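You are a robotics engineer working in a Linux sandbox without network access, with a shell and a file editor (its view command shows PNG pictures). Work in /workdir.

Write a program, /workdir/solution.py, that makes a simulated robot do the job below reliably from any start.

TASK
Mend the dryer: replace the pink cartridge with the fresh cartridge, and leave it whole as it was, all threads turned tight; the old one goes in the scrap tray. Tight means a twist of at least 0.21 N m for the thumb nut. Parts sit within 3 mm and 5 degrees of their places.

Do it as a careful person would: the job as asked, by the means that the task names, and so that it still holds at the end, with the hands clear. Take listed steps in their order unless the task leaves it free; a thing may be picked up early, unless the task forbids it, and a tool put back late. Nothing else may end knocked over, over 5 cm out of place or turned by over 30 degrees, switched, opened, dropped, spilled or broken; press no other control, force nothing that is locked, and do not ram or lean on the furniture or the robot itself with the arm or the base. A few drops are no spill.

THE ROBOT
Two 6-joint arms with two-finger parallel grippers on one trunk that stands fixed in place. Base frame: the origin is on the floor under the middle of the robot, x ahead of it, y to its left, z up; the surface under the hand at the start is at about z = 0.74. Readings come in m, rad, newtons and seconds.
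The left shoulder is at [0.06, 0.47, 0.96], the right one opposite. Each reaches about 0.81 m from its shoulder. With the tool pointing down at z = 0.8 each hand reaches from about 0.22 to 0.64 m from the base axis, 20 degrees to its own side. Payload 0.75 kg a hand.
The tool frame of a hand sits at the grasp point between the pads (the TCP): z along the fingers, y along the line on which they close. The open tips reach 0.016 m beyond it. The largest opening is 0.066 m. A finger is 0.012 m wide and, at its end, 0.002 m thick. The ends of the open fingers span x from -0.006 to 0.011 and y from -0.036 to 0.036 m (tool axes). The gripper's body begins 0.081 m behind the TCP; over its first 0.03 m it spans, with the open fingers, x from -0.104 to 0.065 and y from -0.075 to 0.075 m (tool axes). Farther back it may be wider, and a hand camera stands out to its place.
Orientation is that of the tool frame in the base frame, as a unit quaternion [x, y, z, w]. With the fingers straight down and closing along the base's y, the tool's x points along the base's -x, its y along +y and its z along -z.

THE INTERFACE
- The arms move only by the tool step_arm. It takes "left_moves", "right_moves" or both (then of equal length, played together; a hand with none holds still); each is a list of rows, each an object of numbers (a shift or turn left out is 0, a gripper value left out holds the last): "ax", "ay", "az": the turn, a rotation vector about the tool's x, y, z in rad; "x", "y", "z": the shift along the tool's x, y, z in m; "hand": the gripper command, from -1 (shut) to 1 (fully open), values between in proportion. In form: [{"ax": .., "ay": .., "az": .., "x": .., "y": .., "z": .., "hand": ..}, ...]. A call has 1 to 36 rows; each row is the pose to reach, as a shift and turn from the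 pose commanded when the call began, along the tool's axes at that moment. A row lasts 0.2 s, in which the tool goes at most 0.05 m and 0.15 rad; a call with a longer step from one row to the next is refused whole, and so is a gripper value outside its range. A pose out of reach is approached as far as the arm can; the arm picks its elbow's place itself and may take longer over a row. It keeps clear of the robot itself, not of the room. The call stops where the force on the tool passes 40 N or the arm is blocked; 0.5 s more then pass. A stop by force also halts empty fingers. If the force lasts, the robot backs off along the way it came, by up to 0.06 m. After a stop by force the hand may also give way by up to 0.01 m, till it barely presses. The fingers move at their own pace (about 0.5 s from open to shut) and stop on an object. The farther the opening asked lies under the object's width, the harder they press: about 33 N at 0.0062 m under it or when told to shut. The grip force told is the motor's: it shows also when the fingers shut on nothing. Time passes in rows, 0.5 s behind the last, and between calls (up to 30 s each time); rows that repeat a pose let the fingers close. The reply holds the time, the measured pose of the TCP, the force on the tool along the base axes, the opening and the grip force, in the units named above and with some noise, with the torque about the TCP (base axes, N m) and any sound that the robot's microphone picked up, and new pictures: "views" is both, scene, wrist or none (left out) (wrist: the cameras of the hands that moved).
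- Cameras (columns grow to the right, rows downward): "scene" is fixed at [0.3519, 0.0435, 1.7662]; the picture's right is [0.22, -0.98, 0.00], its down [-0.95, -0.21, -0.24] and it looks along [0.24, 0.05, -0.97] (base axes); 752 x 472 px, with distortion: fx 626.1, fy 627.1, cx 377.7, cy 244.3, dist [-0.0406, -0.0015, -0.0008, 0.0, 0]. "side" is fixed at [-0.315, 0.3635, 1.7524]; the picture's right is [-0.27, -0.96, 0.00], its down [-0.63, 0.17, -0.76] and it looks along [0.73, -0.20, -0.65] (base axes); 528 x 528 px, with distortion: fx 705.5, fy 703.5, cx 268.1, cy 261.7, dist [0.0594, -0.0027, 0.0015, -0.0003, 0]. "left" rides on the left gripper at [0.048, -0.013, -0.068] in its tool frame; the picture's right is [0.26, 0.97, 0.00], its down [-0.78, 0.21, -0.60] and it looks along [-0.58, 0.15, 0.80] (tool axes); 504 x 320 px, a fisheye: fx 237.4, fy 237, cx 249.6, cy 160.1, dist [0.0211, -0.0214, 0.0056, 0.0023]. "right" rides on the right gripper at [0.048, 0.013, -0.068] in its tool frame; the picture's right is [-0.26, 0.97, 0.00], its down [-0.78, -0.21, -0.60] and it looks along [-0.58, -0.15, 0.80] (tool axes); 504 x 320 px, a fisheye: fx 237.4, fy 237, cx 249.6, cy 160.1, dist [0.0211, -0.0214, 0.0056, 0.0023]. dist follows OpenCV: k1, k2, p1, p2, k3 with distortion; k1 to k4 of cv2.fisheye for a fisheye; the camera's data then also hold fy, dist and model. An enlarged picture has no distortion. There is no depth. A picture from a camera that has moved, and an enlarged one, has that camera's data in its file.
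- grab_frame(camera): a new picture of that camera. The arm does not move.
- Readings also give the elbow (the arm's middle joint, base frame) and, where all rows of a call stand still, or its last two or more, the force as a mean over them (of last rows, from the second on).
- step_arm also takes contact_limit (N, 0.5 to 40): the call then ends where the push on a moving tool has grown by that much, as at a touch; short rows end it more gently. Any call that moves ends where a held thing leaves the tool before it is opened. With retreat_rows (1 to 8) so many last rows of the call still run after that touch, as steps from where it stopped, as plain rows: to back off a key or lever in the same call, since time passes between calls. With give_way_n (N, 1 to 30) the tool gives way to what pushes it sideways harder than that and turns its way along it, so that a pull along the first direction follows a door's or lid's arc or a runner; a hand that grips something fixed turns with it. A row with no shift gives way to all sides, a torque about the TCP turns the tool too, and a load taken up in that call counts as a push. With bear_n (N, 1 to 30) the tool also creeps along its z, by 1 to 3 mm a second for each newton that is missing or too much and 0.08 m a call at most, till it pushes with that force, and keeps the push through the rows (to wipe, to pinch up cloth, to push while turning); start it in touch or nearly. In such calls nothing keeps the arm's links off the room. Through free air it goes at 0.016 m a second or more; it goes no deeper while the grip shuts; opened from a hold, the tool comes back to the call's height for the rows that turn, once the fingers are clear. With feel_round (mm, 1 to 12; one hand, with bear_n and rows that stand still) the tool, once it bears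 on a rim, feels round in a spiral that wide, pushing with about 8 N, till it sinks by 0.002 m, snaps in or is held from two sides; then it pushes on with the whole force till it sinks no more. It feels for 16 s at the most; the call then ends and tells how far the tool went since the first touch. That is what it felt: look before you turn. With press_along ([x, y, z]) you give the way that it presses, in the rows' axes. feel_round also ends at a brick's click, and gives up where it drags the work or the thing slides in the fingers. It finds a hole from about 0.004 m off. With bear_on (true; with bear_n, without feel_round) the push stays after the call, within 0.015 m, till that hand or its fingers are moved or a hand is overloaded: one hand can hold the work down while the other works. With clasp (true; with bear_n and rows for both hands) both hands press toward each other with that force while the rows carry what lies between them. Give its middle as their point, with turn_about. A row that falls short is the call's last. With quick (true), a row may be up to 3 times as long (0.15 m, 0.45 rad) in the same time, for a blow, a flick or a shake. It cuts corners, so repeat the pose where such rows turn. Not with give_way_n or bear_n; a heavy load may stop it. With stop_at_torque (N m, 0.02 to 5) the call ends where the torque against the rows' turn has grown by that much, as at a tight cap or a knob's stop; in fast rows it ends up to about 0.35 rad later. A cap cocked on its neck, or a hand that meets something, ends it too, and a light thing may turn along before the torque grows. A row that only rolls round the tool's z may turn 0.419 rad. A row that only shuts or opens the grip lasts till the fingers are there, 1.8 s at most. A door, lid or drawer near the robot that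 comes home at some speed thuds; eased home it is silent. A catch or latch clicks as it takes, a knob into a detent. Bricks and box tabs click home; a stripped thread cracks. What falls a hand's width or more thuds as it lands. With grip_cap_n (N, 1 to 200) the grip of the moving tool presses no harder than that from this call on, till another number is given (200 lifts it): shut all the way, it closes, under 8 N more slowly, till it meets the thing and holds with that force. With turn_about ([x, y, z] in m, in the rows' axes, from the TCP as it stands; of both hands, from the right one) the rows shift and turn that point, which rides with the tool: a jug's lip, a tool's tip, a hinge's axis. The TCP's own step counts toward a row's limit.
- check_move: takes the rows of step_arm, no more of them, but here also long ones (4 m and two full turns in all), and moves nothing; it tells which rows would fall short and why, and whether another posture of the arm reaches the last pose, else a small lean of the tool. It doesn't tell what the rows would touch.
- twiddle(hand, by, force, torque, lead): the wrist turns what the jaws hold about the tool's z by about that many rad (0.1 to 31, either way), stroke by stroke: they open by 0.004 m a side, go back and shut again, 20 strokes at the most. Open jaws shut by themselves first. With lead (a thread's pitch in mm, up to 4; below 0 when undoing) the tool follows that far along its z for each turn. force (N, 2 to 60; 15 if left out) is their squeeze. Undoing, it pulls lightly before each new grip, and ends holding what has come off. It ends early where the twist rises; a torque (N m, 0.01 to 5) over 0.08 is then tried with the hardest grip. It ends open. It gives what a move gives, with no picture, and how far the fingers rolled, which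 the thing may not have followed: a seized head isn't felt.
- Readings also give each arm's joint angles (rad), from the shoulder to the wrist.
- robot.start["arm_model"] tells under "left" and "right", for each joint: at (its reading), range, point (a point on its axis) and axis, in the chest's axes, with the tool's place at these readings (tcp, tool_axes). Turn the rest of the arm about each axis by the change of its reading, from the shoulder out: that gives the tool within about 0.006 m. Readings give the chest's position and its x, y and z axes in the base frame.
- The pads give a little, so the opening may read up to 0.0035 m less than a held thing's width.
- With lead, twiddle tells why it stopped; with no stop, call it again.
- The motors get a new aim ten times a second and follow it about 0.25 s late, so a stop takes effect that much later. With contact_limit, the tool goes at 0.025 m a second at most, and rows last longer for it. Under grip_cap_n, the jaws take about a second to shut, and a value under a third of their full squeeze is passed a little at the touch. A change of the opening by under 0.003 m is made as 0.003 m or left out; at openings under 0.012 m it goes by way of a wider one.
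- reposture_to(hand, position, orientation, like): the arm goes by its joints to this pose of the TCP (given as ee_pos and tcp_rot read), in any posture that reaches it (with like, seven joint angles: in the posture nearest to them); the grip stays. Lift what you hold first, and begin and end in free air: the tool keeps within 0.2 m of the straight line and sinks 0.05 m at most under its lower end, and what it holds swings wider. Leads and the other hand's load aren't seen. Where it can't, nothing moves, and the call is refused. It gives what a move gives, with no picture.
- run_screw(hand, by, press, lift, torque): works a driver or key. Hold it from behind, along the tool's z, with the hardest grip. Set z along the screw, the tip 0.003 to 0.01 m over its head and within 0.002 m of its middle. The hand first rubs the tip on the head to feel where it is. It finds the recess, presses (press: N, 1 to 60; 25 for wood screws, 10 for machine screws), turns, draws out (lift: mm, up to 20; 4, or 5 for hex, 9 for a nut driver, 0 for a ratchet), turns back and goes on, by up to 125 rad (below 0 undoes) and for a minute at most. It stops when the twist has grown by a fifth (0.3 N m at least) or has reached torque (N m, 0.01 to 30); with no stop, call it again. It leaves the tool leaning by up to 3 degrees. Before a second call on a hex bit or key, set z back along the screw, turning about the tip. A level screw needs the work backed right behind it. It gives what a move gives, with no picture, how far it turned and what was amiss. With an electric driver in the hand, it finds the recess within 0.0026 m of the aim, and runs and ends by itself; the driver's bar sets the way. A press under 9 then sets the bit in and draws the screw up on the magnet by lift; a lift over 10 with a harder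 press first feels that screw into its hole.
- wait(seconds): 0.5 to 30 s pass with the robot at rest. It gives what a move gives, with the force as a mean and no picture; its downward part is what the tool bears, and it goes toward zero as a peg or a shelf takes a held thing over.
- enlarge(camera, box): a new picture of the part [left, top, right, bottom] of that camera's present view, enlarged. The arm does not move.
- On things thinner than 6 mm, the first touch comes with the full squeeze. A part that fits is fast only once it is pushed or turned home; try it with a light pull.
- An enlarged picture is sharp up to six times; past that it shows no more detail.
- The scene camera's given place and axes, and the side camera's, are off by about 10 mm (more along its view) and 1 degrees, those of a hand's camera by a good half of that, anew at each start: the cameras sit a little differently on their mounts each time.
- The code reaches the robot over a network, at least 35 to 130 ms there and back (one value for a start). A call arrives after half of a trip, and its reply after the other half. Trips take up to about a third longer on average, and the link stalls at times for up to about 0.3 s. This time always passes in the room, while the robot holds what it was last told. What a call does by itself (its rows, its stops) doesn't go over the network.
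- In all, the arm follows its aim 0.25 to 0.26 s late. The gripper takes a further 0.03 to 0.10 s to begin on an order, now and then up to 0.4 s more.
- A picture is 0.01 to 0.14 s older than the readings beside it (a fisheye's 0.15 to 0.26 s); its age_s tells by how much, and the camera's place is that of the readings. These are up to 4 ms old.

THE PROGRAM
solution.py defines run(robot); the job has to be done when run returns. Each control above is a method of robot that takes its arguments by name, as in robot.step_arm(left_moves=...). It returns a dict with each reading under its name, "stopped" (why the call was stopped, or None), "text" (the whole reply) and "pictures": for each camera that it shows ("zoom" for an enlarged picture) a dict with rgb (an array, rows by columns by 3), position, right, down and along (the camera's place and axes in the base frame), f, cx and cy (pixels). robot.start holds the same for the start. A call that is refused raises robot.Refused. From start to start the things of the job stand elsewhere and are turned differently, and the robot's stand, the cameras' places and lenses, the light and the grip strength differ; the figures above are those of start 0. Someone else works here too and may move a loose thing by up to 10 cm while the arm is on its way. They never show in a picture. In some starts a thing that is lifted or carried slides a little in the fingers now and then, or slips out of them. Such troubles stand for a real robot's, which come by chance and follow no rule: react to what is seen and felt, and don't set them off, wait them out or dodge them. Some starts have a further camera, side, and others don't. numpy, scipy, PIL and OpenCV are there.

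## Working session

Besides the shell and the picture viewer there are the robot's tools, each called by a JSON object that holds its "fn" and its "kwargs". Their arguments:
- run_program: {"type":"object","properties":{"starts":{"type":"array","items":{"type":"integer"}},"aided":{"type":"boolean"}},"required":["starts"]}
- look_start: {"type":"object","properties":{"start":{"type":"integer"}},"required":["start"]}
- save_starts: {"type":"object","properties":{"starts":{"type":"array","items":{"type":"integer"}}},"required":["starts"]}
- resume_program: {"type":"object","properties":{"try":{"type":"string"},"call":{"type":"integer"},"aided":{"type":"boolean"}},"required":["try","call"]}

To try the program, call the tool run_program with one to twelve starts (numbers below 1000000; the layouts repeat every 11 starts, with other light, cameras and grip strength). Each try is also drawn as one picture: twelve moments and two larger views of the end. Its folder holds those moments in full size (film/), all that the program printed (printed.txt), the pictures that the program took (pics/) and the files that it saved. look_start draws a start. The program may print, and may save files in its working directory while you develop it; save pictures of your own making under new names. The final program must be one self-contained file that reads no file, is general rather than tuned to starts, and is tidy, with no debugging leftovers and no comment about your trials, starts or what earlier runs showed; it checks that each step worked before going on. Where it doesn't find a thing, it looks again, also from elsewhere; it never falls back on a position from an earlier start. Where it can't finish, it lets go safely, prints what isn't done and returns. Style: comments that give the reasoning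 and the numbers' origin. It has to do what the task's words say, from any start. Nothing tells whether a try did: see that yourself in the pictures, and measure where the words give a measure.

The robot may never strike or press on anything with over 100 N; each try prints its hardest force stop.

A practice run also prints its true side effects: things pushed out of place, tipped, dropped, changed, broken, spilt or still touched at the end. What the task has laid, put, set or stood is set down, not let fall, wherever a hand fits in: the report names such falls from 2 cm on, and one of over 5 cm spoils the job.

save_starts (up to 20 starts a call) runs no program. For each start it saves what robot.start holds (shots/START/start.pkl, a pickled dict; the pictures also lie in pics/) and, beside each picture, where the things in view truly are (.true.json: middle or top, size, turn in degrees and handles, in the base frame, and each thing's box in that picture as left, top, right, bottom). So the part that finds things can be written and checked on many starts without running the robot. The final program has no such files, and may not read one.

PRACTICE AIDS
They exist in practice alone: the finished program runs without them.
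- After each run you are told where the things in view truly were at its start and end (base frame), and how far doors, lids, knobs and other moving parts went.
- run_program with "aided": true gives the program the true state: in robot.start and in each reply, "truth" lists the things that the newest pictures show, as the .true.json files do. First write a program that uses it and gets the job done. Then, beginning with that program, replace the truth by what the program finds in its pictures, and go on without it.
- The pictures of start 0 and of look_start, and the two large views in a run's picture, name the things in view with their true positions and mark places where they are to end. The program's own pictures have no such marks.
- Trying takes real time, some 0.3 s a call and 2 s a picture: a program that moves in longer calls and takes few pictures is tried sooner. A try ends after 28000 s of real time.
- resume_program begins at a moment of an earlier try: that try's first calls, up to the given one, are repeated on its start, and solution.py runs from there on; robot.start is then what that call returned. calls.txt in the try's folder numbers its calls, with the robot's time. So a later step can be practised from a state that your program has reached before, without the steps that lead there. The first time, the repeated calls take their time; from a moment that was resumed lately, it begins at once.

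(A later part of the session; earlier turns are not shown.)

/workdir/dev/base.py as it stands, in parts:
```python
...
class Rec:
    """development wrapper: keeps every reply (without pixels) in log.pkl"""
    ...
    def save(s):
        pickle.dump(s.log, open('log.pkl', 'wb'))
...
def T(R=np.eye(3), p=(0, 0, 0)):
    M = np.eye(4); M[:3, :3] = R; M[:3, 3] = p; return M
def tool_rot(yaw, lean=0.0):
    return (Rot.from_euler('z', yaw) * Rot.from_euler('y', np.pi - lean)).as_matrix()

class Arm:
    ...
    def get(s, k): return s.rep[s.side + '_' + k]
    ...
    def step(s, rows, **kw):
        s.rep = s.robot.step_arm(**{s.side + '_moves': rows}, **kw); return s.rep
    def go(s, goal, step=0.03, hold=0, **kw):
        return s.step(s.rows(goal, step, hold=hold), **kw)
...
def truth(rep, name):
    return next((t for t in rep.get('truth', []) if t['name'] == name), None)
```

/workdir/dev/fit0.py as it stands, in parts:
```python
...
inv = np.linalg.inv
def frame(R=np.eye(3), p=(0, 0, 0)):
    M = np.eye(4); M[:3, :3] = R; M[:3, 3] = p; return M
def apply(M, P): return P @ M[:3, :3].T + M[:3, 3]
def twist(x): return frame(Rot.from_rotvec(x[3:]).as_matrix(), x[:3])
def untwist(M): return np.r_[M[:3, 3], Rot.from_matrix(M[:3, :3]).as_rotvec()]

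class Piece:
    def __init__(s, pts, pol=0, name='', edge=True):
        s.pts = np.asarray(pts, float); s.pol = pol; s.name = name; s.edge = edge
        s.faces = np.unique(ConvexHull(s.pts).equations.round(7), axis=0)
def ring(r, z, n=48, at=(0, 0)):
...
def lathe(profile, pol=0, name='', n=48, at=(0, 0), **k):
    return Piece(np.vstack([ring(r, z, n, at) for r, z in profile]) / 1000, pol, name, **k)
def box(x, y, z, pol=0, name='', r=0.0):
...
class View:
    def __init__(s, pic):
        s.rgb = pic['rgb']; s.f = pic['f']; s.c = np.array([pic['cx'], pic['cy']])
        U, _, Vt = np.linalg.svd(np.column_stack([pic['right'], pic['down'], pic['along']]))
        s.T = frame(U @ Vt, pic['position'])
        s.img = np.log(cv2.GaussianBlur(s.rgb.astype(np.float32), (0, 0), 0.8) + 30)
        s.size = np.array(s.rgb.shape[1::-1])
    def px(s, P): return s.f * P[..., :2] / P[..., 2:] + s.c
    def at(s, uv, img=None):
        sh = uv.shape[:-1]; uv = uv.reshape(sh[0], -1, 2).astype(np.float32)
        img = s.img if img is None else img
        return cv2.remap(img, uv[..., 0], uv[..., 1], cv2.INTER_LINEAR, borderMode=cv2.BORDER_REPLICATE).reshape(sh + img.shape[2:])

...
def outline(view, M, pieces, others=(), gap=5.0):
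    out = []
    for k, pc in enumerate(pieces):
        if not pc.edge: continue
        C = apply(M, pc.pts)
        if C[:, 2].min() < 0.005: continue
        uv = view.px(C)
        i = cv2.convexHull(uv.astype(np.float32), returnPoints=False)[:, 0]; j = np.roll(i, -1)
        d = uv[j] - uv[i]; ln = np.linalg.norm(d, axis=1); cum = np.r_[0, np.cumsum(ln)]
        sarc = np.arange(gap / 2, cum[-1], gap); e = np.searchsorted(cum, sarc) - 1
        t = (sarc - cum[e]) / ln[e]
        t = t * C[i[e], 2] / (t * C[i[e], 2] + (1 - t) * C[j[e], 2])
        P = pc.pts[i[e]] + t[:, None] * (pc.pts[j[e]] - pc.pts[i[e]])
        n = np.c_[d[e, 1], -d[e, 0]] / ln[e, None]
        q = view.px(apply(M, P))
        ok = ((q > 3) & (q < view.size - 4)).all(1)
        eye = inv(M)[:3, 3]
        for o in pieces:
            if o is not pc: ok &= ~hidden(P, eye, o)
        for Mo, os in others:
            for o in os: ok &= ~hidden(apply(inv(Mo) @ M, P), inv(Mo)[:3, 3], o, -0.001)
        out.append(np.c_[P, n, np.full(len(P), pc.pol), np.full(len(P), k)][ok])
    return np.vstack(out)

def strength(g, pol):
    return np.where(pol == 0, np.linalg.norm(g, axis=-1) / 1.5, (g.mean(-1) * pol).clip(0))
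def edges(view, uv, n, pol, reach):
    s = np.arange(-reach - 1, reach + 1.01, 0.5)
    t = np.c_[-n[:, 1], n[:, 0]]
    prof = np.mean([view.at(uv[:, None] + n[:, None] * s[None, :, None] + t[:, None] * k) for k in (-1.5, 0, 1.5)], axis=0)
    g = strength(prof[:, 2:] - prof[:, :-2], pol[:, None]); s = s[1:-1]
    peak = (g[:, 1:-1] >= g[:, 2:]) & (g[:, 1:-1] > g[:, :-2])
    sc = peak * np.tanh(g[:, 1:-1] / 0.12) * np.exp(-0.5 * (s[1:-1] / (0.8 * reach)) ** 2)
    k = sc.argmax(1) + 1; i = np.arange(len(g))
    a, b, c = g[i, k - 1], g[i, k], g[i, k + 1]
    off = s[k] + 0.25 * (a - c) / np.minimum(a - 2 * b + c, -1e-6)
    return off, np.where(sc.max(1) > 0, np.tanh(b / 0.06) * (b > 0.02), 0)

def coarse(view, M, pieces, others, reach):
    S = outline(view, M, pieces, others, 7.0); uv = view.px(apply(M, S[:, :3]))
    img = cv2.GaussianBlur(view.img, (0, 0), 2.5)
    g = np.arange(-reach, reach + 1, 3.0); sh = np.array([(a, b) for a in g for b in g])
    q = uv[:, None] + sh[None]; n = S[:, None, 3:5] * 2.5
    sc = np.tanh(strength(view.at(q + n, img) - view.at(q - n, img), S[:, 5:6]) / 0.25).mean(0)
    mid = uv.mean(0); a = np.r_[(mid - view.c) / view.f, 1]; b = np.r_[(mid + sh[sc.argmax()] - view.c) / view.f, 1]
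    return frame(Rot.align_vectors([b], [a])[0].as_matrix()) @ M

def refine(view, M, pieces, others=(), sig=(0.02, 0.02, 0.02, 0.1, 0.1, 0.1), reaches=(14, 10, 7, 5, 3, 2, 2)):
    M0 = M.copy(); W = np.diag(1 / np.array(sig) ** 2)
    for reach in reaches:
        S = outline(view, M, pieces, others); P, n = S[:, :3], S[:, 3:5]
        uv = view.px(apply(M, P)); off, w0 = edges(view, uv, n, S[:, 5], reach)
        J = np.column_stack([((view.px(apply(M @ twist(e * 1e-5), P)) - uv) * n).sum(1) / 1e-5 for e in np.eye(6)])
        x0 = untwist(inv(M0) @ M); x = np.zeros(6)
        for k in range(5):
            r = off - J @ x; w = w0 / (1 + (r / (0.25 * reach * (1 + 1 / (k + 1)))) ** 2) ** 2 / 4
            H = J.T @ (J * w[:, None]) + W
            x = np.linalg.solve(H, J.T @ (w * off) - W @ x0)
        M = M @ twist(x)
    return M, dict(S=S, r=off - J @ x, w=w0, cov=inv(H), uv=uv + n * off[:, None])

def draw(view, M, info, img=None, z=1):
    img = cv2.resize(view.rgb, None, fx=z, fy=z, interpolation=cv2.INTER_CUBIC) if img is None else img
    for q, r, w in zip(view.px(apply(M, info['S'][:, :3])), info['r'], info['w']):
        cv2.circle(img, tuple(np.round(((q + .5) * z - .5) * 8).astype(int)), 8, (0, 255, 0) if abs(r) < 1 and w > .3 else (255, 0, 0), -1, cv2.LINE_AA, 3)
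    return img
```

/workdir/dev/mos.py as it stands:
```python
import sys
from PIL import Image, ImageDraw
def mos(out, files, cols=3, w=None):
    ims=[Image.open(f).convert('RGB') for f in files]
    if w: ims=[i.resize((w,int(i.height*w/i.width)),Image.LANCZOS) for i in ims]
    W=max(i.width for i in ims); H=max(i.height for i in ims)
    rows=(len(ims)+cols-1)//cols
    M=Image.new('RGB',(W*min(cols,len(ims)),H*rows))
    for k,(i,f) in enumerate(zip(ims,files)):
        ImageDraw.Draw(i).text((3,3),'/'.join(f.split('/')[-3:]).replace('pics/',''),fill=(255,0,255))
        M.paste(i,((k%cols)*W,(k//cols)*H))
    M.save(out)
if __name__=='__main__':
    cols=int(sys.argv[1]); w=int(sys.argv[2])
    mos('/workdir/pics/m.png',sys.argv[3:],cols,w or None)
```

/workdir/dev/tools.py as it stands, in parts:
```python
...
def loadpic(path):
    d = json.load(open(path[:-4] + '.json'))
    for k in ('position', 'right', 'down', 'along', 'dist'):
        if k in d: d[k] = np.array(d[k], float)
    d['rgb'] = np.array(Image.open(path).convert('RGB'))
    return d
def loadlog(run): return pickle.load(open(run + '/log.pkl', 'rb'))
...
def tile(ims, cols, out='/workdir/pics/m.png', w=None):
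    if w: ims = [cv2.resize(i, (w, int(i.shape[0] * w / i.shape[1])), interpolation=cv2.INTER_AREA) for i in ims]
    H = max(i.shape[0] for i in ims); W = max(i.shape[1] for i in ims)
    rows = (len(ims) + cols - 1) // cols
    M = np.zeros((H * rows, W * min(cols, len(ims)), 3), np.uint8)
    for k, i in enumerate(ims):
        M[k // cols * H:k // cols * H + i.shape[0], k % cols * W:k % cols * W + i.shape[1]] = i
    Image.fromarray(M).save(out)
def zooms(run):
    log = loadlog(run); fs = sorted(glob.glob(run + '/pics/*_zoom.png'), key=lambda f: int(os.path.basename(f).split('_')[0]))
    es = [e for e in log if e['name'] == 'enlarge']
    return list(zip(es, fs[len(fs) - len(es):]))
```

```bash
cd /workdir; cat $(ls -d runs/* | tail -1)/out.txt | tr -s ' ' | grep -v loop[12]
```

```text
go [0.4 1.8 1.4] [-0.4 0.3 -0.4] [-0.8 4.1 -2.8 -6.9 4.4 5.5] [-14.4, 6.6, -3.8] 2.5
zero [0.2 1.3 1.2] [-0.3 0.3 -0.3] [-0.6 4.9 -4.9 -4.9 5.3 3.7] [-13.0, 7.0, -2.8] 3.4
zero [0.2 1.3 1.2] [-0.3 0.3 -0.3] [-0.6 4.9 -4.9 -4.9 5.3 3.7] [-14.3, 5.9, -2.5] 4.3
zero [0.1 1.3 1.3] [-0.3 0.3 -0.3] [-0.6 5.7 -6. -4.9 5.7 3.8] [-12.6, 5.8, -2.4] 5.1
zero [-0. 1.3 1.3] [-0.3 0.3 -0.3] [-0.6 6.2 -7.1 -4.9 6.1 3.7] [-12.0, 5.5, -1.9] 6.0
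zero [-0.1 1.3 1.2] [-0.3 0.3 -0.3] [-0.5 6.5 -7.9 -4.9 6.7 3.9] [-12.2, 5.4, -2.2] 6.8
zero8 [-0.2 1.2 1.2] [-0.3 0.3 -0.3] [-0.4 7.3 -9.4 -4.9 7.4 4. ] [-10.4, 5.5, -1.5] 9.1
zero8 [-0.3 1.2 1.2] [-0.3 0.2 -0.3] [-0.1 5.7 -6.6 -5.4 4.1 4.2] [-9.0, 4.3, -1.7] 11.3
dither [-1. 1.3 8.7] [-0.2 0.7 -0. ] [-1.2 20.8 -9.2 -3.2 1.5 -0.6] [14.5, -6.7, 2.0] 14.6
dither [-2.3 -0.4 4.7] [-0.2 0.6 0.2] [ 2.1 27.1 -34.3 -3.6 18.3 -1.8] [6.4, -2.3, 0.3] 17.8
dither [-0.9 0.7 7.7] [-0.1 1. 0.3] [ -0.4 24.8 -20.1 -2.3 12.2 -6.1] [-8.4, 3.1, -2.5] 21.1
dither [-1.3 0.8 6.5] [-0.3 0.8 -0.1] [ 0.3 23. -20.7 -5.1 11.2 2.7] [3.1, -1.1, -0.1] 24.3
 loop0 [-0.1 0.4 3.8] [-0.1 0.5 0.1] [ 0. 10.3 -6.2 -2.1 4.6 -1.8] [15.4, -8.6, 0.6] 25.2
 loop3 [-0. 0.3 -2.7] [-0.1 -0.4 0.1] [ 0.2 -8.6 6.9 -1.8 -6.1 -1.6] [9.8, -3.8, 0.2] 27.8
 loop0 [ 1.4 1.1 -3.6] [ 0.1 0.2 -0.3] [-2.3 -3.2 -6.1 0.9 13.2 2.3] [-8.4, 4.9, -3.2] 28.6
 loop3 [ 1.1 -0.2 -1.5] [ 0. 0.1 -0. ] [ 0.2 -4.1 2.5 0.5 3.5 0.9] [-10.6, 6.7, -0.9] 31.2
 loop0 [-3.3 -2.2 0.3] [-0.1 -0.3 0.1] [ 4.5 12.5 -21.9 -1.4 3.5 2.7] [6.1, -3.0, 2.2] 32.0
 loop3 [-1.6 -0. -3.8] [-0.1 -0.8 0.2] [ 0.5 -6.6 -0.6 -1.2 -6.9 -3.2] [15.8, -6.9, 1.9] 34.7
 loop0 [ 1.7 1.5 -8.2] [ 0. -0.5 0.2] [ -2.7 -18.4 6.5 0.2 3.7 -6.4] [-10.7, 4.7, -3.1] 35.5
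 loop3 [-0.8 1.3 1.1] [ 0. 0.1 -0.4] [-2.5 7. -9.2 0.5 4.1 4. ] [-4.1, 1.3, -0.8] 38.0
 loop0 [ 0.8 -1.1 -0.8] [ 0. -0.4 -0. ] [ 1.7 -13.2 21.8 0.6 -14.9 2.4] [-13.4, 7.6, -2.9] 38.9
 loop3 [-1.3 -0.8 0.1] [-0.2 -0.1 0.4] [ 3. 7.1 -12.8 -4.4 4.7 -4.9] [2.5, -1.1, 1.8] 41.8
go [-0.5 0.1 4.9] [-0. 0.5 0.1] [-0.1 15.6 -5.8 -0.2 -1.6 -1.8] [7.5, -2.7, -2.3] 43.8
zero [0. 0.1 5.1] [-0. 0.4 -0. ] [-0. 13.5 -1.3 -0.8 -5.8 1.1] [8.2, -3.6, -3.1] 44.6
zero [0.2 0.2 5.1] [-0. 0.4 -0. ] [-0.2 13.1 -0.8 -0.8 -6.1 1. ] [7.3, -2.9, -2.6] 45.5
zero [0.2 0.3 5.1] [-0. 0.4 -0. ] [-0.4 13. -0.6 -0.8 -6.2 0.7] [7.3, -3.5, -3.3] 46.3
zero [0.3 0.2 5. ] [-0. 0.4 -0. ] [-0.3 12.6 -0.2 -0.8 -6.1 0.8] [7.0, -3.1, -3.1] 47.2
zero [0.4 0.3 5. ] [-0. 0.4 -0. ] [-0.5 12.5 -0.1 -0.8 -6.1 0.6] [7.2, -3.1, -3.6] 48.2
zero8 [0.5 0.2 4.9] [-0. 0.4 -0. ] [-0.3 11.8 0.7 -0.8 -6.2 0.8] [6.1, -2.5, -2.8] 50.4
zero8 [0.6 0.3 4.7] [-0. 0.4 -0. ] [-0.5 11.3 0.7 -0.8 -5.7 0.6] [5.7, -2.4, -2.2] 52.7
dither [0.8 0.3 1.8] [ 0.1 -0. -0.4] [-1.8 1.3 5.4 2.5 -7.1 3.2] [-1.2, -0.6, -1.1] 55.9
dither [-0.2 0.8 2. ] [ 0.1 -0.2 -0.3] [ -2.5 2.3 4.6 1.3 -11.2 1.2] [3.3, -1.1, -0.1] 59.2
dither [0.7 1.4 2. ] [-0. 0. -0.4] [-3.5 2.3 4.5 0. -6.8 3. ] [3.2, -0.5, -0.1] 62.5
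dither [0.9 1. 1.5] [ 0.2 -0.1 -0.6] [-4.5 0.2 6.1 5. -7.1 3.2] [0.0, 1.0, -1.2] 65.7
 loop0 [ 1.4 1.5 -0.2] [ 0.1 0.2 -0.5] [-4.2 -2.1 2.8 1.1 3.2 4. ] [-1.1, 0.7, 0.8] 66.7
 loop3 [-0.4 -2.7 -1. ] [ 0.4 -0.1 0.2] [ 2.9 -1.9 -0.9 9.9 1. -6.9] [-5.3, 2.1, 0.6] 69.3
 loop0 [-0.2 -1.5 -0.6] [0.4 0. 0.1] [ 0.6 -0.4 -1.9 8. 2.9 -6. ] [-6.1, 3.1, 1.7] 70.1
 loop3 [-1.3 0.3 -0.5] [-0.1 -0.2 -0. ] [-0.4 0.3 -2.7 -1.2 -1.5 0.9] [-0.4, -0.3, 0.8] 72.7
 loop0 [ 0.4 -0.6 3.4] [-0.3 0.5 0.1] [ 4.6 10.8 -3.9 -7.6 2.6 7.6] [5.6, -3.1, -2.3] 73.5
 loop3 [1.2 0.7 0.4] [ 0. 0.1 -0. ] [-2.1 -1.3 3.9 0.6 -0.7 -1.8] [3.3, -2.1, -2.9] 76.3
 loop0 [-0.4 1.3 -3.5] [ 0.1 -0.4 -0.1] [-4.6 -9.6 1.5 3.2 1.3 -4. ] [-4.0, 1.6, -1.6] 77.1
 loop3 [-1.1 0.1 -0.8] [-0.1 -0.3 -0. ] [ 0.4 -1.8 -0.2 -1.7 -3.8 2.1] [-1.6, 2.3, 2.5] 79.7
 loop0 [ 3.6 -0.8 2.1] [ 0.2 0.7 -0.3] [0.6 0.9 7.3 3.5 3.4 3.1] [-6.0, 3.3, 1.3] 80.6
 loop3 [-0.4 0. 0.1] [-0.1 0.2 0.4] [ 0.4 3.6 -5.7 -1.3 6.4 -6.4] [-6.2, 3.6, 0.3] 83.1
```

```bash
cd /workdir; cat > dev/e4.py <<'EOF'
import sys
KEYS = ('x', 'y', 'z', 'ax', 'ay', 'az')
def run(robot):
    robot = Rec(robot); sys.stdout = open('out.txt', 'w')
    try: main(robot)
    finally: robot.save(); sys.stdout.flush()
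def main(robot):
    L = Arm(robot, 'left'); R = Arm(robot, 'right')
    c = np.array(truth(robot.start, 'thumb nut')['centre'])
    yaw = np.arctan2(c[1] - 0.47, c[0] - 0.06); u = np.array([np.cos(yaw), np.sin(yaw), 0]); z = np.array([0, 0, 1.])
    for A, p in ((L, (0.3, 0.2, 0.92)), (R, (0.33, -0.1, 0.92))):
        A.rep = robot.wait(seconds=0.5)
        A.go(T(tool_rot(-0.8 if A is L else 0.6), (p[0], p[1], 1.0)))
        A.go(T(tool_rot(-0.8 if A is L else 0.6), p))
        for h in (1, 0.3, -0.3, -0.8):
            A.step([dict(hand=h)] * 4); robot.tag = 'fingers ' + A.side
            robot.enlarge(camera=A.side, box=[125, 20, 375, 270])
        A.step([dict(hand=1)]); A.go(T(tool_rot(0), (0.3, 0.25 if A is L else -0.3, 1.05)))
    L.rep = robot.wait(seconds=0.5); robot.tag = 'roll'
    L.go(T(tool_rot(yaw + 1.2), c + 0.07 * z - 0.01 * u)); L.rep = robot.wait(seconds=1)
    for k in range(7):
        robot.enlarge(camera='left', box=[130, 0, 370, 160])
        if k < 6: L.step([dict(az=0.1 * min(i, 4)) for i in range(1, 7)])
EOF
cat dev/base.py dev/fit0.py dev/kin.py dev/e4.py > solution.py
```

```text
(no output)
```

{"fn": "run_program", "kwargs": {"starts": [4,6,9], "aided": true}}

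```text
start 4: the program ran to its end; ended at 48 s after 42 calls; force stops 0; side effects: none; picture: runs/006_start4/film.png
truly, at the start (base frame, m): fresh cartridge middle [0.48, 0.187, 0.777], turned -4.0 degrees; clear jacket middle [0.486, 0.299, 0.809], turned -45.0 degrees; dryer lid middle [0.486, 0.299, 0.862], turned -45.0 degrees; thumb nut middle [0.486, 0.299, 0.884], turned -45.0 degrees; pink cartridge middle [0.486, 0.299, 0.808], turned -45.0 degrees; gel tray top [0.504, -0.008, 0.744], turned -64.0 degrees
truly, at the end (base frame, m): fresh cartridge middle [0.48, 0.187, 0.777], turned -4.0 degrees; clear jacket middle [0.486, 0.299, 0.809], turned -45.0 degrees; dryer lid middle [0.486, 0.299, 0.862], turned -45.0 degrees; thumb nut middle [0.486, 0.299, 0.884], turned -45.0 degrees; pink cartridge middle [0.486, 0.299, 0.808], turned -45.0 degrees; gel tray top [0.504, -0.008, 0.744], turned -64.0 degrees; leaflet middle [0.674, 0.347, 0.873], turned -48.0 degrees; scrap tray middle [0.504, -0.008, 0.757], turned -64.0 degrees

start 6: the program ran to its end; ended at 45 s after 42 calls; force stops 0; side effects: none; picture: runs/006_start6/film.png
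truly, at the start (base frame, m): fresh cartridge middle [0.598, 0.15, 0.777], turned -13.0 degrees; clear jacket middle [0.486, 0.299, 0.809], turned -45.0 degrees; dryer lid middle [0.486, 0.299, 0.862], turned -45.0 degrees; thumb nut middle [0.486, 0.299, 0.884], turned -45.0 degrees; pink cartridge middle [0.486, 0.299, 0.808], turned -45.0 degrees; gel tray top [0.518, -0.041, 0.744], turned -74.0 degrees; scrap tray middle [0.518, -0.041, 0.757], turned -74.0 degrees
truly, at the end (base frame, m): fresh cartridge middle [0.598, 0.15, 0.777], turned -13.0 degrees; clear jacket middle [0.486, 0.299, 0.809], turned -45.0 degrees; dryer lid middle [0.486, 0.299, 0.862], turned -45.0 degrees; thumb nut middle [0.486, 0.299, 0.884], turned -45.0 degrees; pink cartridge middle [0.486, 0.299, 0.808], turned -45.0 degrees; gel tray top [0.518, -0.041, 0.744], turned -74.0 degrees; leaflet middle [0.599, 0.446, 0.873], turned -35.0 degrees; scrap tray middle [0.518, -0.041, 0.757], turned -74.0 degrees

start 9: the program ran to its end; ended at 45 s after 42 calls; force stops 0; side effects: none; picture: runs/006_start9/film.png
truly, at the start (base frame, m): fresh cartridge middle [0.525, 0.191, 0.777], turned 134.0 degrees; clear jacket middle [0.486, 0.299, 0.809], turned -45.0 degrees; dryer lid middle [0.486, 0.299, 0.862], turned -45.0 degrees; thumb nut middle [0.486, 0.299, 0.884], turned -45.0 degrees; pink cartridge middle [0.486, 0.299, 0.808], turned -45.0 degrees; gel tray top [0.437, -0.027, 0.744], turned -74.0 degrees; scrap tray middle [0.437, -0.027, 0.757], turned -74.0 degrees; leaflet middle [0.673, 0.457, 0.873], turned -41.0 degrees; safety goggles middle [0.38, 0.801, 0.777], turned -30.0 degrees
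truly, at the end (base frame, m): fresh cartridge middle [0.525, 0.191, 0.777], turned 134.0 degrees; clear jacket middle [0.486, 0.299, 0.809], turned -45.0 degrees; dryer lid middle [0.486, 0.299, 0.862], turned -45.0 degrees; thumb nut middle [0.486, 0.299, 0.884], turned -45.0 degrees; pink cartridge middle [0.486, 0.299, 0.808], turned -45.0 degrees; gel tray top [0.437, -0.027, 0.744], turned -74.0 degrees; leaflet middle [0.673, 0.457, 0.873], turned -41.0 degrees; scrap tray middle [0.437, -0.027, 0.757], turned -74.0 degrees
```

```bash
cd /workdir; ls -d runs/*; cd runs/*_start4/pics;  python3 /workdir/dev/mos.py 3 0 $(ls *zoom.png | sed -n '1p;3p;5p')
```

```text
runs/002_start0
runs/003_start0
runs/003_start3
runs/004_start0
runs/005_start0
runs/006_start4
runs/006_start6
runs/006_start9
```

```bash
cd /workdir; python3 -c "
import sys; sys.path.insert(0,'dev')
from tools import *
z=zooms('runs/006_start6')
ims=[]
for i in (0,2,4):
    p=loadpic(z[i][1]); im=(255*(p['rgb']/255.)**0.55).astype(np.uint8); print(p['f'],p['cx'],p['cy'],z[i][0]['rep'].get('left_finger_gap'))
    ims.append(im)
tile(ims,3)
"
```

```text
378.0 250.8 288.5 None
378.0 250.8 288.5 None
378.0 250.8 288.5 None
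```

View /workdir/pics/m.png

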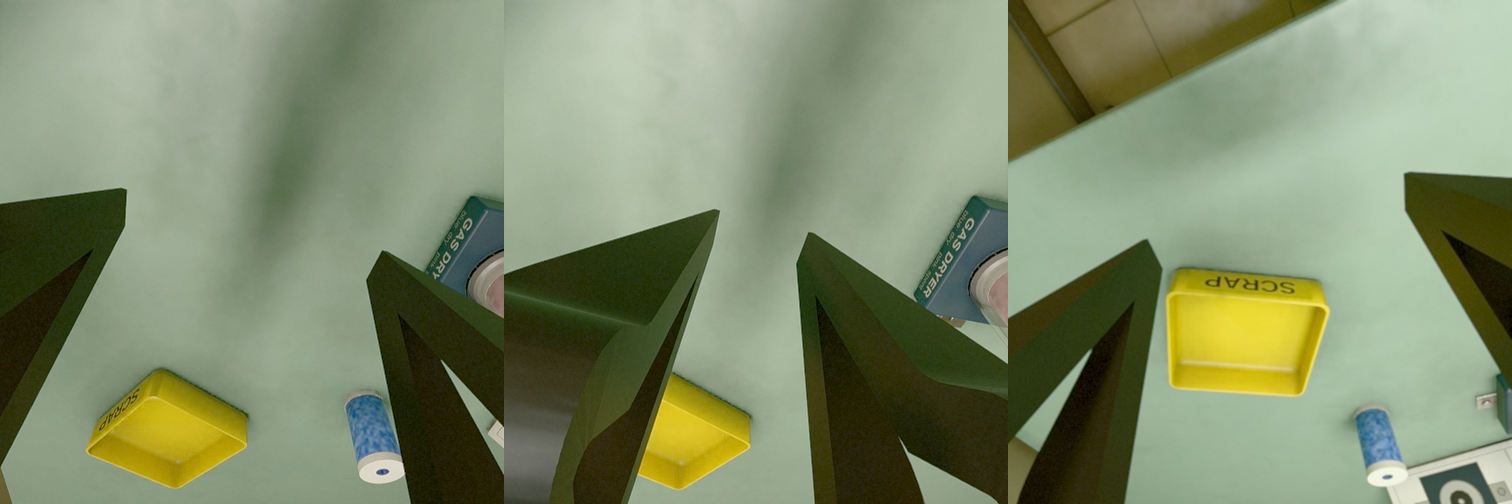

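```bash
cd /workdir; python3 - <<'EOF'
s=open('dev/fit0.py').read()
a=s.index('def edges('); b=s.index('def coarse(')
s=s[:a]+'''def edges(view, uv, n, pol, reach, keep=4):
    s = np.arange(-reach - 1, reach + 1.01, 0.5)
    t = np.c_[-n[:, 1], n[:, 0]]
    prof = np.mean([view.at(uv[:, None] + n[:, None] * s[None, :, None] + t[:, None] * k) for k in (-1.5, 0, 1.5)], axis=0)
    g = strength(prof[:, 2:] - prof[:, :-2], pol[:, None])
    a, b, c = g[:, :-2], g[:, 1:-1], g[:, 2:]
    q = ((b >= c) & (b > a)) * b ** 2 / (b ** 2 + 0.05 ** 2) * (1 + np.tanh(b / 0.3)) / 2
    off = s[2:-2] + 0.25 * ((a - c) / np.minimum(a - 2 * b + c, -1e-6)).clip(-1, 1)
    k = np.argsort(-q, axis=1)[:, :keep]
    return np.take_along_axis(off, k, 1), np.take_along_axis(q, k, 1)

'''+s[b:]
a=s.index('def refine('); b=s.index('def draw(')
s=s[:a]+'''def refine(view, M, pieces, others=(), sig=(0.02, 0.02, 0.02, 0.1, 0.1, 0.1), blur=(8, 4, 2, 1, 0.7), M0=None):
    M0 = M.copy() if M0 is None else M0; W = np.diag(1 / np.array(sig) ** 2)
    for sd in blur:
        S = outline(view, M, pieces, others); P, n = S[:, :3], S[:, 3:5]
        uv = view.px(apply(M, P)); off, q = edges(view, uv, n, S[:, 5], 3 * sd + 2)
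        J = np.column_stack([((view.px(apply(M @ twist(e * 1e-5), P)) - uv) * n).sum(1) / 1e-5 for e in np.eye(6)])
        x0 = untwist(inv(M0) @ M); x = np.zeros(6)
        for k in range(6):
            r = off - (J @ x)[:, None]
            like = q * np.exp(-0.5 * (r / (sd * (1.3 - 0.1 * k))) ** 2)
            p = like / (like.sum(1, keepdims=True) + 0.1) / (1 + sd ** 2 / 2)
            H = J.T @ (J * p.sum(1)[:, None]) + W
            x = np.linalg.solve(H, J.T @ (p * off).sum(1) - W @ x0)
        M = M @ twist(x)
    r = off - (J @ x)[:, None]; like = q * np.exp(-0.5 * r ** 2); k = like.argmax(1); i = np.arange(len(k))
    return M, dict(S=S, r=r[i, k], w=q[i, k], cov=inv(H), uv=uv + n * off[i, k, None], score=like.max(1).mean())

def search(view, M, pieces, others=(), sig=(0.02, 0.02, 0.02, 0.1, 0.1, 0.1), tries=12, reach=60):
    rng = np.random.default_rng(0); best = None
    for k in range(tries):
        G = M @ twist(rng.normal(0, 0.5 * (k > 0), 6) * sig)
        G = coarse(view, G, pieces, others, reach)
        r = refine(view, G, pieces, others, sig, M0=M)
        if best is None or r[1]['score'] > best[1]['score']: best = r
    return best

'''+s[b:]
s=s.replace("s.edge = edge\n","s.edge = edge; s.cut = np.zeros(len(s.pts), bool)\n")
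s=s.replace("ok = ((q > 3) & (q < view.size - 4)).all(1)","ok = ((q > 3) & (q < view.size - 4)).all(1) & ~(pc.cut[i[e]] & pc.cut[j[e]])")
open('dev/fit0.py','w').write(s)
EOF
cat > dev/t3.py <<'EOF'
import sys; sys.path.insert(0,'/workdir/dev')
from tools import *; from fit0 import *
from scipy.optimize import least_squares
exec(open('/workdir/dev/kin.py').read())
m=[box((-45,45),(-45,45),(0,24),1,'base',2), box((45,67),(-11,11),(0,3),0,'tab'), box((-67,-45),(-11,11),(0,3),0,'tab'),
      lathe([(28,24),(28,114)],0,'jacket',edge=False), lathe([(29,114),(29,122)],0,'lid'), lathe([(15.65,136),(15.65,152)],1,'nut')]
out={}
for run in sys.argv[1:]:
    log=loadlog(run)
    c=[t for t in log[0]['rep']['truth'] if t['name']=='thumb nut'][0]['centre']
    W=frame(Rot.from_euler('z',-45,degrees=True).as_matrix(),(c[0],c[1],0.74))
    data=[]
    for e,fn in zooms(run):
        if e['tag']!='roll': continue
        v=View(loadpic(fn)); M,info=search(v,inv(v.T)@W,m,tries=6,reach=45)
        Tt=W@inv(M); rep=log[e['n']-1]['rep']; tool=frame(Rot.from_quat(rep['left_tcp_rot']).as_matrix(),rep['left_ee_pos'])
        print(e['n'],'pos err',((Tt[:3,3]-v.T[:3,3])*1000).round(1),'rot',np.degrees(Rot.from_matrix(Tt[:3,:3]@v.T[:3,:3].T).as_rotvec()).round(2),round(info['score'],2))
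        data.append((Tt,v.T,tool))
    X0=inv(data[0][2])@data[0][1]
    def res(x):
        return np.concatenate([untwist(inv(Tt)@data[3][2]@twist(x[6:])@inv(data[3][2])@Tr@inv(X0)@twist(x[:6])@X0)*[1e3,1e3,1e3,200,200,200] for Tt,Tr,_ in data]+[x[[2,5]]*1000])
    r=least_squares(res,np.zeros(12),loss='soft_l1',f_scale=0.3)
    X=twist(r.x[:6])@X0
    print(run,'cam shift',((X-X0)[:3,3]*1000).round(2),'rot',np.degrees(r.x[3:6]).round(2),'rms',np.std(r.fun).round(2), 'tool err', r.x[6:9]*1000, np.degrees(r.x[9:]))
    print(X0)
    out[run]=(X0,X)
pickle.dump(out,open('dev/roll.pkl','wb'))
EOF
time python3 dev/t3.py runs/006_*
```

```text
30 pos err [-7.7  2.4  1.3] rot [ 2.05  0.67 -3.35] 0.61
32 pos err [-6.5  5.3  1.7] rot [ 1.94  0.17 -3.5 ] 0.61
34 pos err [-4.5  7.4  1.2] rot [ 1.65 -0.31 -3.38] 0.58
36 pos err [1.3 7.7 1.1] rot [ 1.32  0.1  -3.39] 0.59
38 pos err [1.8 8.8 3.4] rot [ 0.7  -0.27 -3.12] 0.54
40 pos err [5.9 8.4 3.4] rot [-0.   -0.07 -3.35] 0.55
42 pos err [8.1 6.4 2.9] rot [-0.43  0.33 -3.45] 0.56
runs/006_start4 cam shift [4.6  3.87 1.11] rot [-0.68 -1.14 -0.  ] rms 0.65 tool err [ 0.7199  1.8045 -2.7568] [-0.463   1.2814  3.3758]
[[ 0.2567 -0.776  -0.5762  0.047 ]
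 [ 0.9665  0.2063  0.1527 -0.0131]
 [ 0.0004 -0.5961  0.8029 -0.0677]
 [ 0.      0.      0.      1.    ]]
30 pos err [-2.  -3.8  4.6] rot [ 0.47  0.11 -0.55] 0.69
32 pos err [-3.8 -2.7  5.3] rot [ 0.31 -0.1  -0.73] 0.68
34 pos err [-4.9 -0.7  5. ] rot [ 0.01 -0.26 -0.64] 0.66
36 pos err [-5.2  0.9  5.2] rot [-0.12 -0.25 -0.47] 0.65
38 pos err [-3.8  2.9  6. ] rot [-0.34  0.08 -0.43] 0.61
40 pos err [-2.5  4.1  6.2] rot [-0.54  0.39 -0.38] 0.6
42 pos err [-0.5  5.1  5.5] rot [-0.59  0.64 -0.65] 0.62
runs/006_start6 cam shift [ 4.79 -1.49  0.54] rot [ 0.07 -0.68 -0.  ] rms 0.32 tool err [ 0.4141  0.1185 -5.6357] [0.068  0.535  0.5462]
[[ 0.2569 -0.776  -0.576   0.0467]
 [ 0.9664  0.206   0.1535 -0.0123]
 [-0.0005 -0.5962  0.8029 -0.0676]
 [ 0.      0.      0.      1.    ]]
30 pos err [ 3.5  1.  12.6] rot [-4.49 -0.69  3.12] 0.7
32 pos err [ 2.1 -0.9 11.8] rot [-4.62 -0.84  3.09] 0.68
34 pos err [-1.  -2.  10.2] rot [-4.81 -1.18  3.19] 0.66
36 pos err [-2.8 -2.2  7.9] rot [-5.06 -1.17  3.18] 0.62
38 pos err [-6.5 -0.5  7.5] rot [-5.32 -1.24  3.31] 0.6
40 pos err [-7.7  1.4  6.8] rot [-5.56 -0.94  3.52] 0.6
42 pos err [-8.1  4.6  5.1] rot [-5.59 -0.63  3.4 ] 0.59
runs/006_start9 cam shift [ 0.37 -4.33  0.54] rot [-0.23 -0.58 -0.  ] rms 0.41 tool err [ 0.336  -1.1877 -9.9867] [ 4.5009 -2.3688 -3.2087]
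[[ 0.2568 -0.7758 -0.5764  0.048 ]
 [ 0.9665  0.2062  0.1531 -0.0125]
 [ 0.0001 -0.5963  0.8027 -0.0674]
 [ 0.      0.      0.      1.    ]]
real	0m16.122s
user	0m15.918s
sys	0m0.894s
```

```bash
cd /workdir; python3 - <<'EOF'
s=open('dev/fit0.py').read()
s=s.replace("s.img = np.log(cv2.GaussianBlur(s.rgb.astype(np.float32), (0, 0), 0.8) + 30)",
"""lin = s.rgb.astype(np.float32)
        s.img = cv2.GaussianBlur(lin, (0, 0), 0.8) / (cv2.GaussianBlur(lin.mean(2), (0, 0), 25)[..., None] + 30)""")
open('dev/fit0.py','w').write(s)
EOF
cat > dev/joint.py <<'EOF'
from scipy.optimize import least_squares
from scipy.sparse import lil_matrix
def sdist(view, M, pc, uv):
    q = view.px(apply(M, pc.pts)); i = cv2.convexHull(q.astype(np.float32), returnPoints=False)[:, 0]
    a = q[i]; d = np.roll(a, -1, 0) - a; ln = np.linalg.norm(d, axis=1); ok = ln > 1e-3
    n = np.c_[d[:, 1], -d[:, 0]][ok] / ln[ok, None]
    return (uv @ n.T - (a[ok] * n).sum(1)).max(1)
def joint(x, scene, prior, sds=(4, 2, 1, 1), steps=3, eps=1e-3):
    """scene(x, full) -> list of (view, M, pieces, others); Gauss-Newton on all"""
    for sd in sds:
        obs = []
        for v, M, pcs, oth in scene(x):
            S = outline(v, M, pcs, oth); uv = v.px(apply(M, S[:, :3])); off, q = edges(v, uv, S[:, 3:5], S[:, 5], 3 * sd + 2)
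            like = q * np.exp(-0.5 * (off / (1.5 * sd)) ** 2); k = like.argmax(1); i = np.arange(len(k)); ok = like.max(1) > 0.08
            obs.append(((uv + S[:, 3:5] * off[i, k, None])[ok], S[ok, 6].astype(int), np.sqrt(q[i, k][ok])))
        def res(x):
            out = []
            for (v, M, pcs, oth), (uv, ids, w) in zip(scene(x), obs):
                for k in np.unique(ids): out.append(sdist(v, M, pcs[k], uv[ids == k]) * w[ids == k])
            return np.concatenate(out)
        for it in range(steps):
            r = res(x); p = prior(x)
            J = np.column_stack([(res(x + e * eps * 20) - r) / (eps * 20) for e in np.eye(len(x))]); Jp = np.column_stack([(prior(x + e * eps) - p) / eps for e in np.eye(len(x))])
            w = 1 / (1 + (r / (0.5 * sd)) ** 2) / 2
            H = J.T @ (J * w[:, None]) + Jp.T @ Jp
            x = x - np.linalg.solve(H, J.T @ (w * r) + Jp.T @ p)
        print('sd', sd, 'n', len(r), 'mad', np.median(np.abs(r)).round(3), flush=True)
    return x, np.sqrt(np.diag(inv(H)))
EOF
cat > dev/t4.py <<'EOF'
import sys; sys.path.insert(0,'/workdir/dev')
from tools import *; from fit0 import *
exec(open('/workdir/dev/joint.py').read())
roll=pickle.load(open('dev/roll.pkl','rb'))
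names=['xa','xb','t','ia','ib','oa','ob','ta','tb','y0']
d0=np.array([6,-6,2,12,-8,12,-8,14,14,0.])
def fingers(d,gap):
    d=dict(zip(names,d)); out=[]
    for sg in (1,-1):
        P=np.array([(d['xa'],0,16),(d['xb'],0,16),(d['xa'],d['t'],16),(d['xb'],d['t'],16),(d['ia'],0,-10),(d['ib'],0,-10),(d['oa'],d['ta'],-10),(d['ob'],d['tb'],-10)])/1000
        P[:,1]=sg*(P[:,1]+gap/2+d['y0']/1000); pc=Piece(P,1,'finger'); pc.cut[4:]=True; out.append(pc)
    return out
groups=[]
for run in sorted(roll):
    log=loadlog(run)
    for side in ('left','right'):
        vs=[]
        for e,fn in zooms(run):
            if e['tag']!='fingers '+side: continue
            v=View(loadpic(fn)); rep=log[e['n']-1]['rep']; tool=frame(Rot.from_quat(rep[side+'_tcp_rot']).as_matrix(),rep[side+'_ee_pos'])
            vs.append((v,rep[side+'_finger_gap'],inv(tool)@v.T))
        X0=vs[0][2]; print(run,side,[g for _,g,_ in vs],X0[:3,3])
        M,info=search(vs[0][0],inv(X0),fingers(d0,vs[0][1]),sig=(.003,.003,.003,.007,.007,.007),reach=40,tries=4)
        groups.append((vs,X0,untwist(inv(M)@inv(X0)),roll[run][1] if side=='left' else None))
sc=np.array([1e-3]*3+[0.005]*3)
def Xof(x,g): 
    t=x[10+6*g:16+6*g]*sc; X0=groups[g][1]; return frame(Rot.from_rotvec(t[3:]).as_matrix()@X0[:3,:3],X0[:3,3]+t[:3])
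def scene(x):
    return [(v,inv(Xof(x,g)),fingers(x[:10],gap),()) for g,(vs,_,_,_) in enumerate(groups) for v,gap,_ in vs]
def prior(x):
    p=[(x[:10]-d0)/5]
    for g,(vs,X0,_,Xr) in enumerate(groups):
        t=x[10+6*g:16+6*g]; p.append(t/[3,3,3,1.4,1.4,1.4])
        if Xr is not None: p.append((Xof(x,g)-Xr)[:2,3]*1000/1.0)
    return np.concatenate(p)
x=np.r_[d0,np.concatenate([np.r_[((twist(t)@X0)-X0)[:3,3],t[3:]]/sc for _,X0,t,_ in groups])]
x,sd=joint(x,scene,prior,sds=(8,4,2,1,1),steps=2)
print(dict(zip(names,x[:10].round(2))),sd[:10]); print(x[10:].reshape(-1,6)*[1,1,1,.286,.286,.286])
ims=[]
for v,M,pcs,_ in scene(x)[8:14:2]:
    M2,info=refine(v,M,pcs,sig=[1e-6]*6,blur=(1,)); ims.append(draw(v,M,info))
tile(ims,3)
EOF
time python3 dev/t4.py
```

```text
runs/006_start4 left [0.066, 0.043, 0.023, 0.006] [ 0.047  -0.012  -0.0676]
runs/006_start4 right [0.066, 0.043, 0.023, 0.006] [ 0.0468  0.0121 -0.0682]
runs/006_start6 left [0.0659, 0.043, 0.0231, 0.0061] [ 0.0476 -0.012  -0.0675]
runs/006_start6 right [0.0659, 0.043, 0.0231, 0.0061] [ 0.0467  0.0134 -0.0681]
runs/006_start9 left [0.0661, 0.043, 0.023, 0.0059] [ 0.0475 -0.0132 -0.0675]
runs/006_start9 right [0.0661, 0.043, 0.023, 0.0059] [ 0.0483  0.0124 -0.0679]
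sd 8 n 2017 mad 0.55
sd 4 n 2030 mad 0.311
sd 2 n 1922 mad 0.25
sd 1 n 1815 mad 0.208
sd 1 n 1813 mad 0.184
{'xa': np.float64(9.79), 'xb': np.float64(-0.37), 't': np.float64(1.29), 'ia': np.float64(1.44), 'ib': np.float64(-3.84), 'oa': np.float64(15.14), 'ob': np.float64(-7.52), 'ta': np.float64(12.31), 'tb': np.float64(14.12), 'y0': np.float64(0.23)} [0.5627 0.5753 0.1537 1.1335 0.5492 0.5359 4.9359 0.2488 4.9959 0.0443]
[[  3.6203   4.6446   0.5499  -0.4041  -0.4368   0.2249]
 [ -1.3059  -3.2005   2.0779   0.1594   0.1217   0.1423]
 [  3.5032  -0.9662  -2.9459   0.1261  -0.1573   0.3183]
 [  2.8409  -6.0263  -4.5412  -0.4823  -0.0673   0.2789]
 [ -0.0398  -2.1863  -5.8262   0.0998  -0.3347  -0.2973]
 [ 10.1102  -1.8327 -11.3643  -0.0771   0.4588  -0.0783]]
real	0m16.898s
user	0m17.495s
sys	0m0.403s
```

View /workdir/pics/m.png

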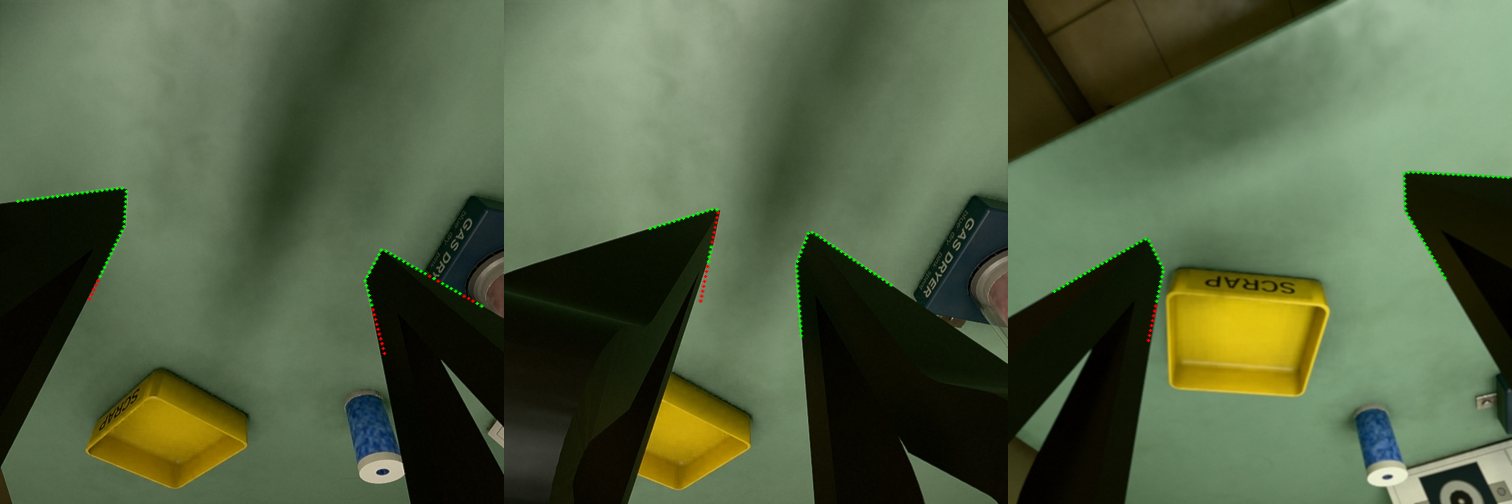

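```bash
cd /workdir; python3 - <<'EOF'
s=open('dev/t4.py').read()
s=s.replace("'tb','y0']","'tb','y0','ya','yb']").replace("d0=np.array([6,-6,2,12,-8,12,-8,14,14,0.])","d0=np.array([10,-0.4,1.3,14,-4,15,-4,12.3,12.3,0.,1,1])")
s=s.replace("(d['ia'],0,-10),(d['ib'],0,-10)","(d['ia'],d['ya'],-10),(d['ib'],d['yb'],-10)")
s=s.replace("x[10+6*g:16+6*g]","x[12+6*g:18+6*g]").replace("x[:10]","x[:12]").replace("sd[:10]","sd[:12]").replace("x[10:]","x[12:]").replace("p=[(x[:12]-d0)/5]","p=[(x[:12]-d0)/2,[(x[3]-x[5])/0.3,(x[4]-x[6])/0.3,(x[7]-x[8])/0.3]]")
s+='''
pickle.dump(x,open('dev/fing.pkl','wb'))
def pinhole(p):
    K=np.array([[p['f'],0,p['cx']],[0,p['fy'],p['cy']],[0,0,1]]); N=np.array([[300,0,252],[0,300,160],[0,0,1.]])
    mx,my=cv2.fisheye.initUndistortRectifyMap(K,p['dist'],np.eye(3),N,(504,320),cv2.CV_32FC1)
    return dict(p,rgb=cv2.remap(p['rgb'],mx,my,cv2.INTER_CUBIC),f=300,cx=252,cy=160)
E=[]
for s in range(20):
    d=pickle.load(open(f'shots/{s}/start.pkl','rb'))
    for side in ('left','right'):
        v=View(pinhole(d['pictures'][side])); tool=frame(Rot.from_quat(d[side+'_tcp_rot']).as_matrix(),d[side+'_ee_pos']); X0=inv(tool)@v.T
        M,info=search(v,inv(X0),fingers(x[:12],d[side+'_finger_gap']),sig=(.006,.006,.006,.007,.007,.007),reach=45,tries=6)
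        X=inv(M); E.append(np.r_[(X-X0)[:3,3]*1000,np.degrees(Rot.from_matrix(X[:3,:3]@X0[:3,:3].T).as_rotvec()),info['score']])
E=np.array(E); print(np.sort(E[:,6]).round(2)); E=E[E[:,6]>0.6]; print(len(E),E.mean(0),E.std(0))
'''
open('dev/t4.py','w').write(s)
EOF
time python3 dev/t4.py | tail -15
```

```text
sd 8 n 1909 mad 0.233
sd 4 n 2106 mad 0.131
sd 2 n 2177 mad 0.107
sd 1 n 2187 mad 0.108
sd 1 n 2191 mad 0.103
{'xa': np.float64(10.6), 'xb': np.float64(0.65), 't': np.float64(1.59), 'ia': np.float64(15.58), 'ib': np.float64(-8.56), 'oa': np.float64(15.63), 'ob': np.float64(-8.46), 'ta': np.float64(13.29), 'tb': np.float64(13.27), 'y0': np.float64(-0.04), 'ya': np.float64(2.83), 'yb': np.float64(2.54)} [0.3704 0.3796 0.139  0.453  0.3793 0.3543 0.475  0.1808 0.3451 0.0305 0.165  0.0708]
[[  4.105    4.4441   1.3533  -0.5175  -0.4318   0.1986]
 [ -0.9992  -2.6936   2.8599   0.4242   0.2459   0.2647]
 [  4.0259  -1.1395  -2.3605   0.0772  -0.1251   0.2862]
 [  3.1896  -5.7782  -3.7761  -0.378    0.0298   0.3325]
 [  0.2955  -2.5771  -5.1869  -0.1011  -0.1975  -0.3709]
 [ 10.7116  -1.742  -10.8791  -0.0888   0.4692  -0.0666]]
[0.6  0.61 0.66 0.68 0.68 0.72 0.73 0.74 0.74 0.75 0.75 0.76 0.76 0.76 0.76 0.77 0.77 0.77 0.78 0.79 0.8  0.8  0.81 0.81 0.82 0.82 0.83 0.83 0.83 0.83 0.83 0.84 0.84
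 0.84 0.85 0.85 0.86 0.86 0.87 0.87]
40 [ 1.1018  0.2706  0.6728 -0.0396  0.0014  0.0145  0.7809] [4.5409 2.9647 4.7377 0.2233 0.2079 0.2534 0.0668]
real	0m28.340s
user	0m29.005s
sys	0m0.488s
```

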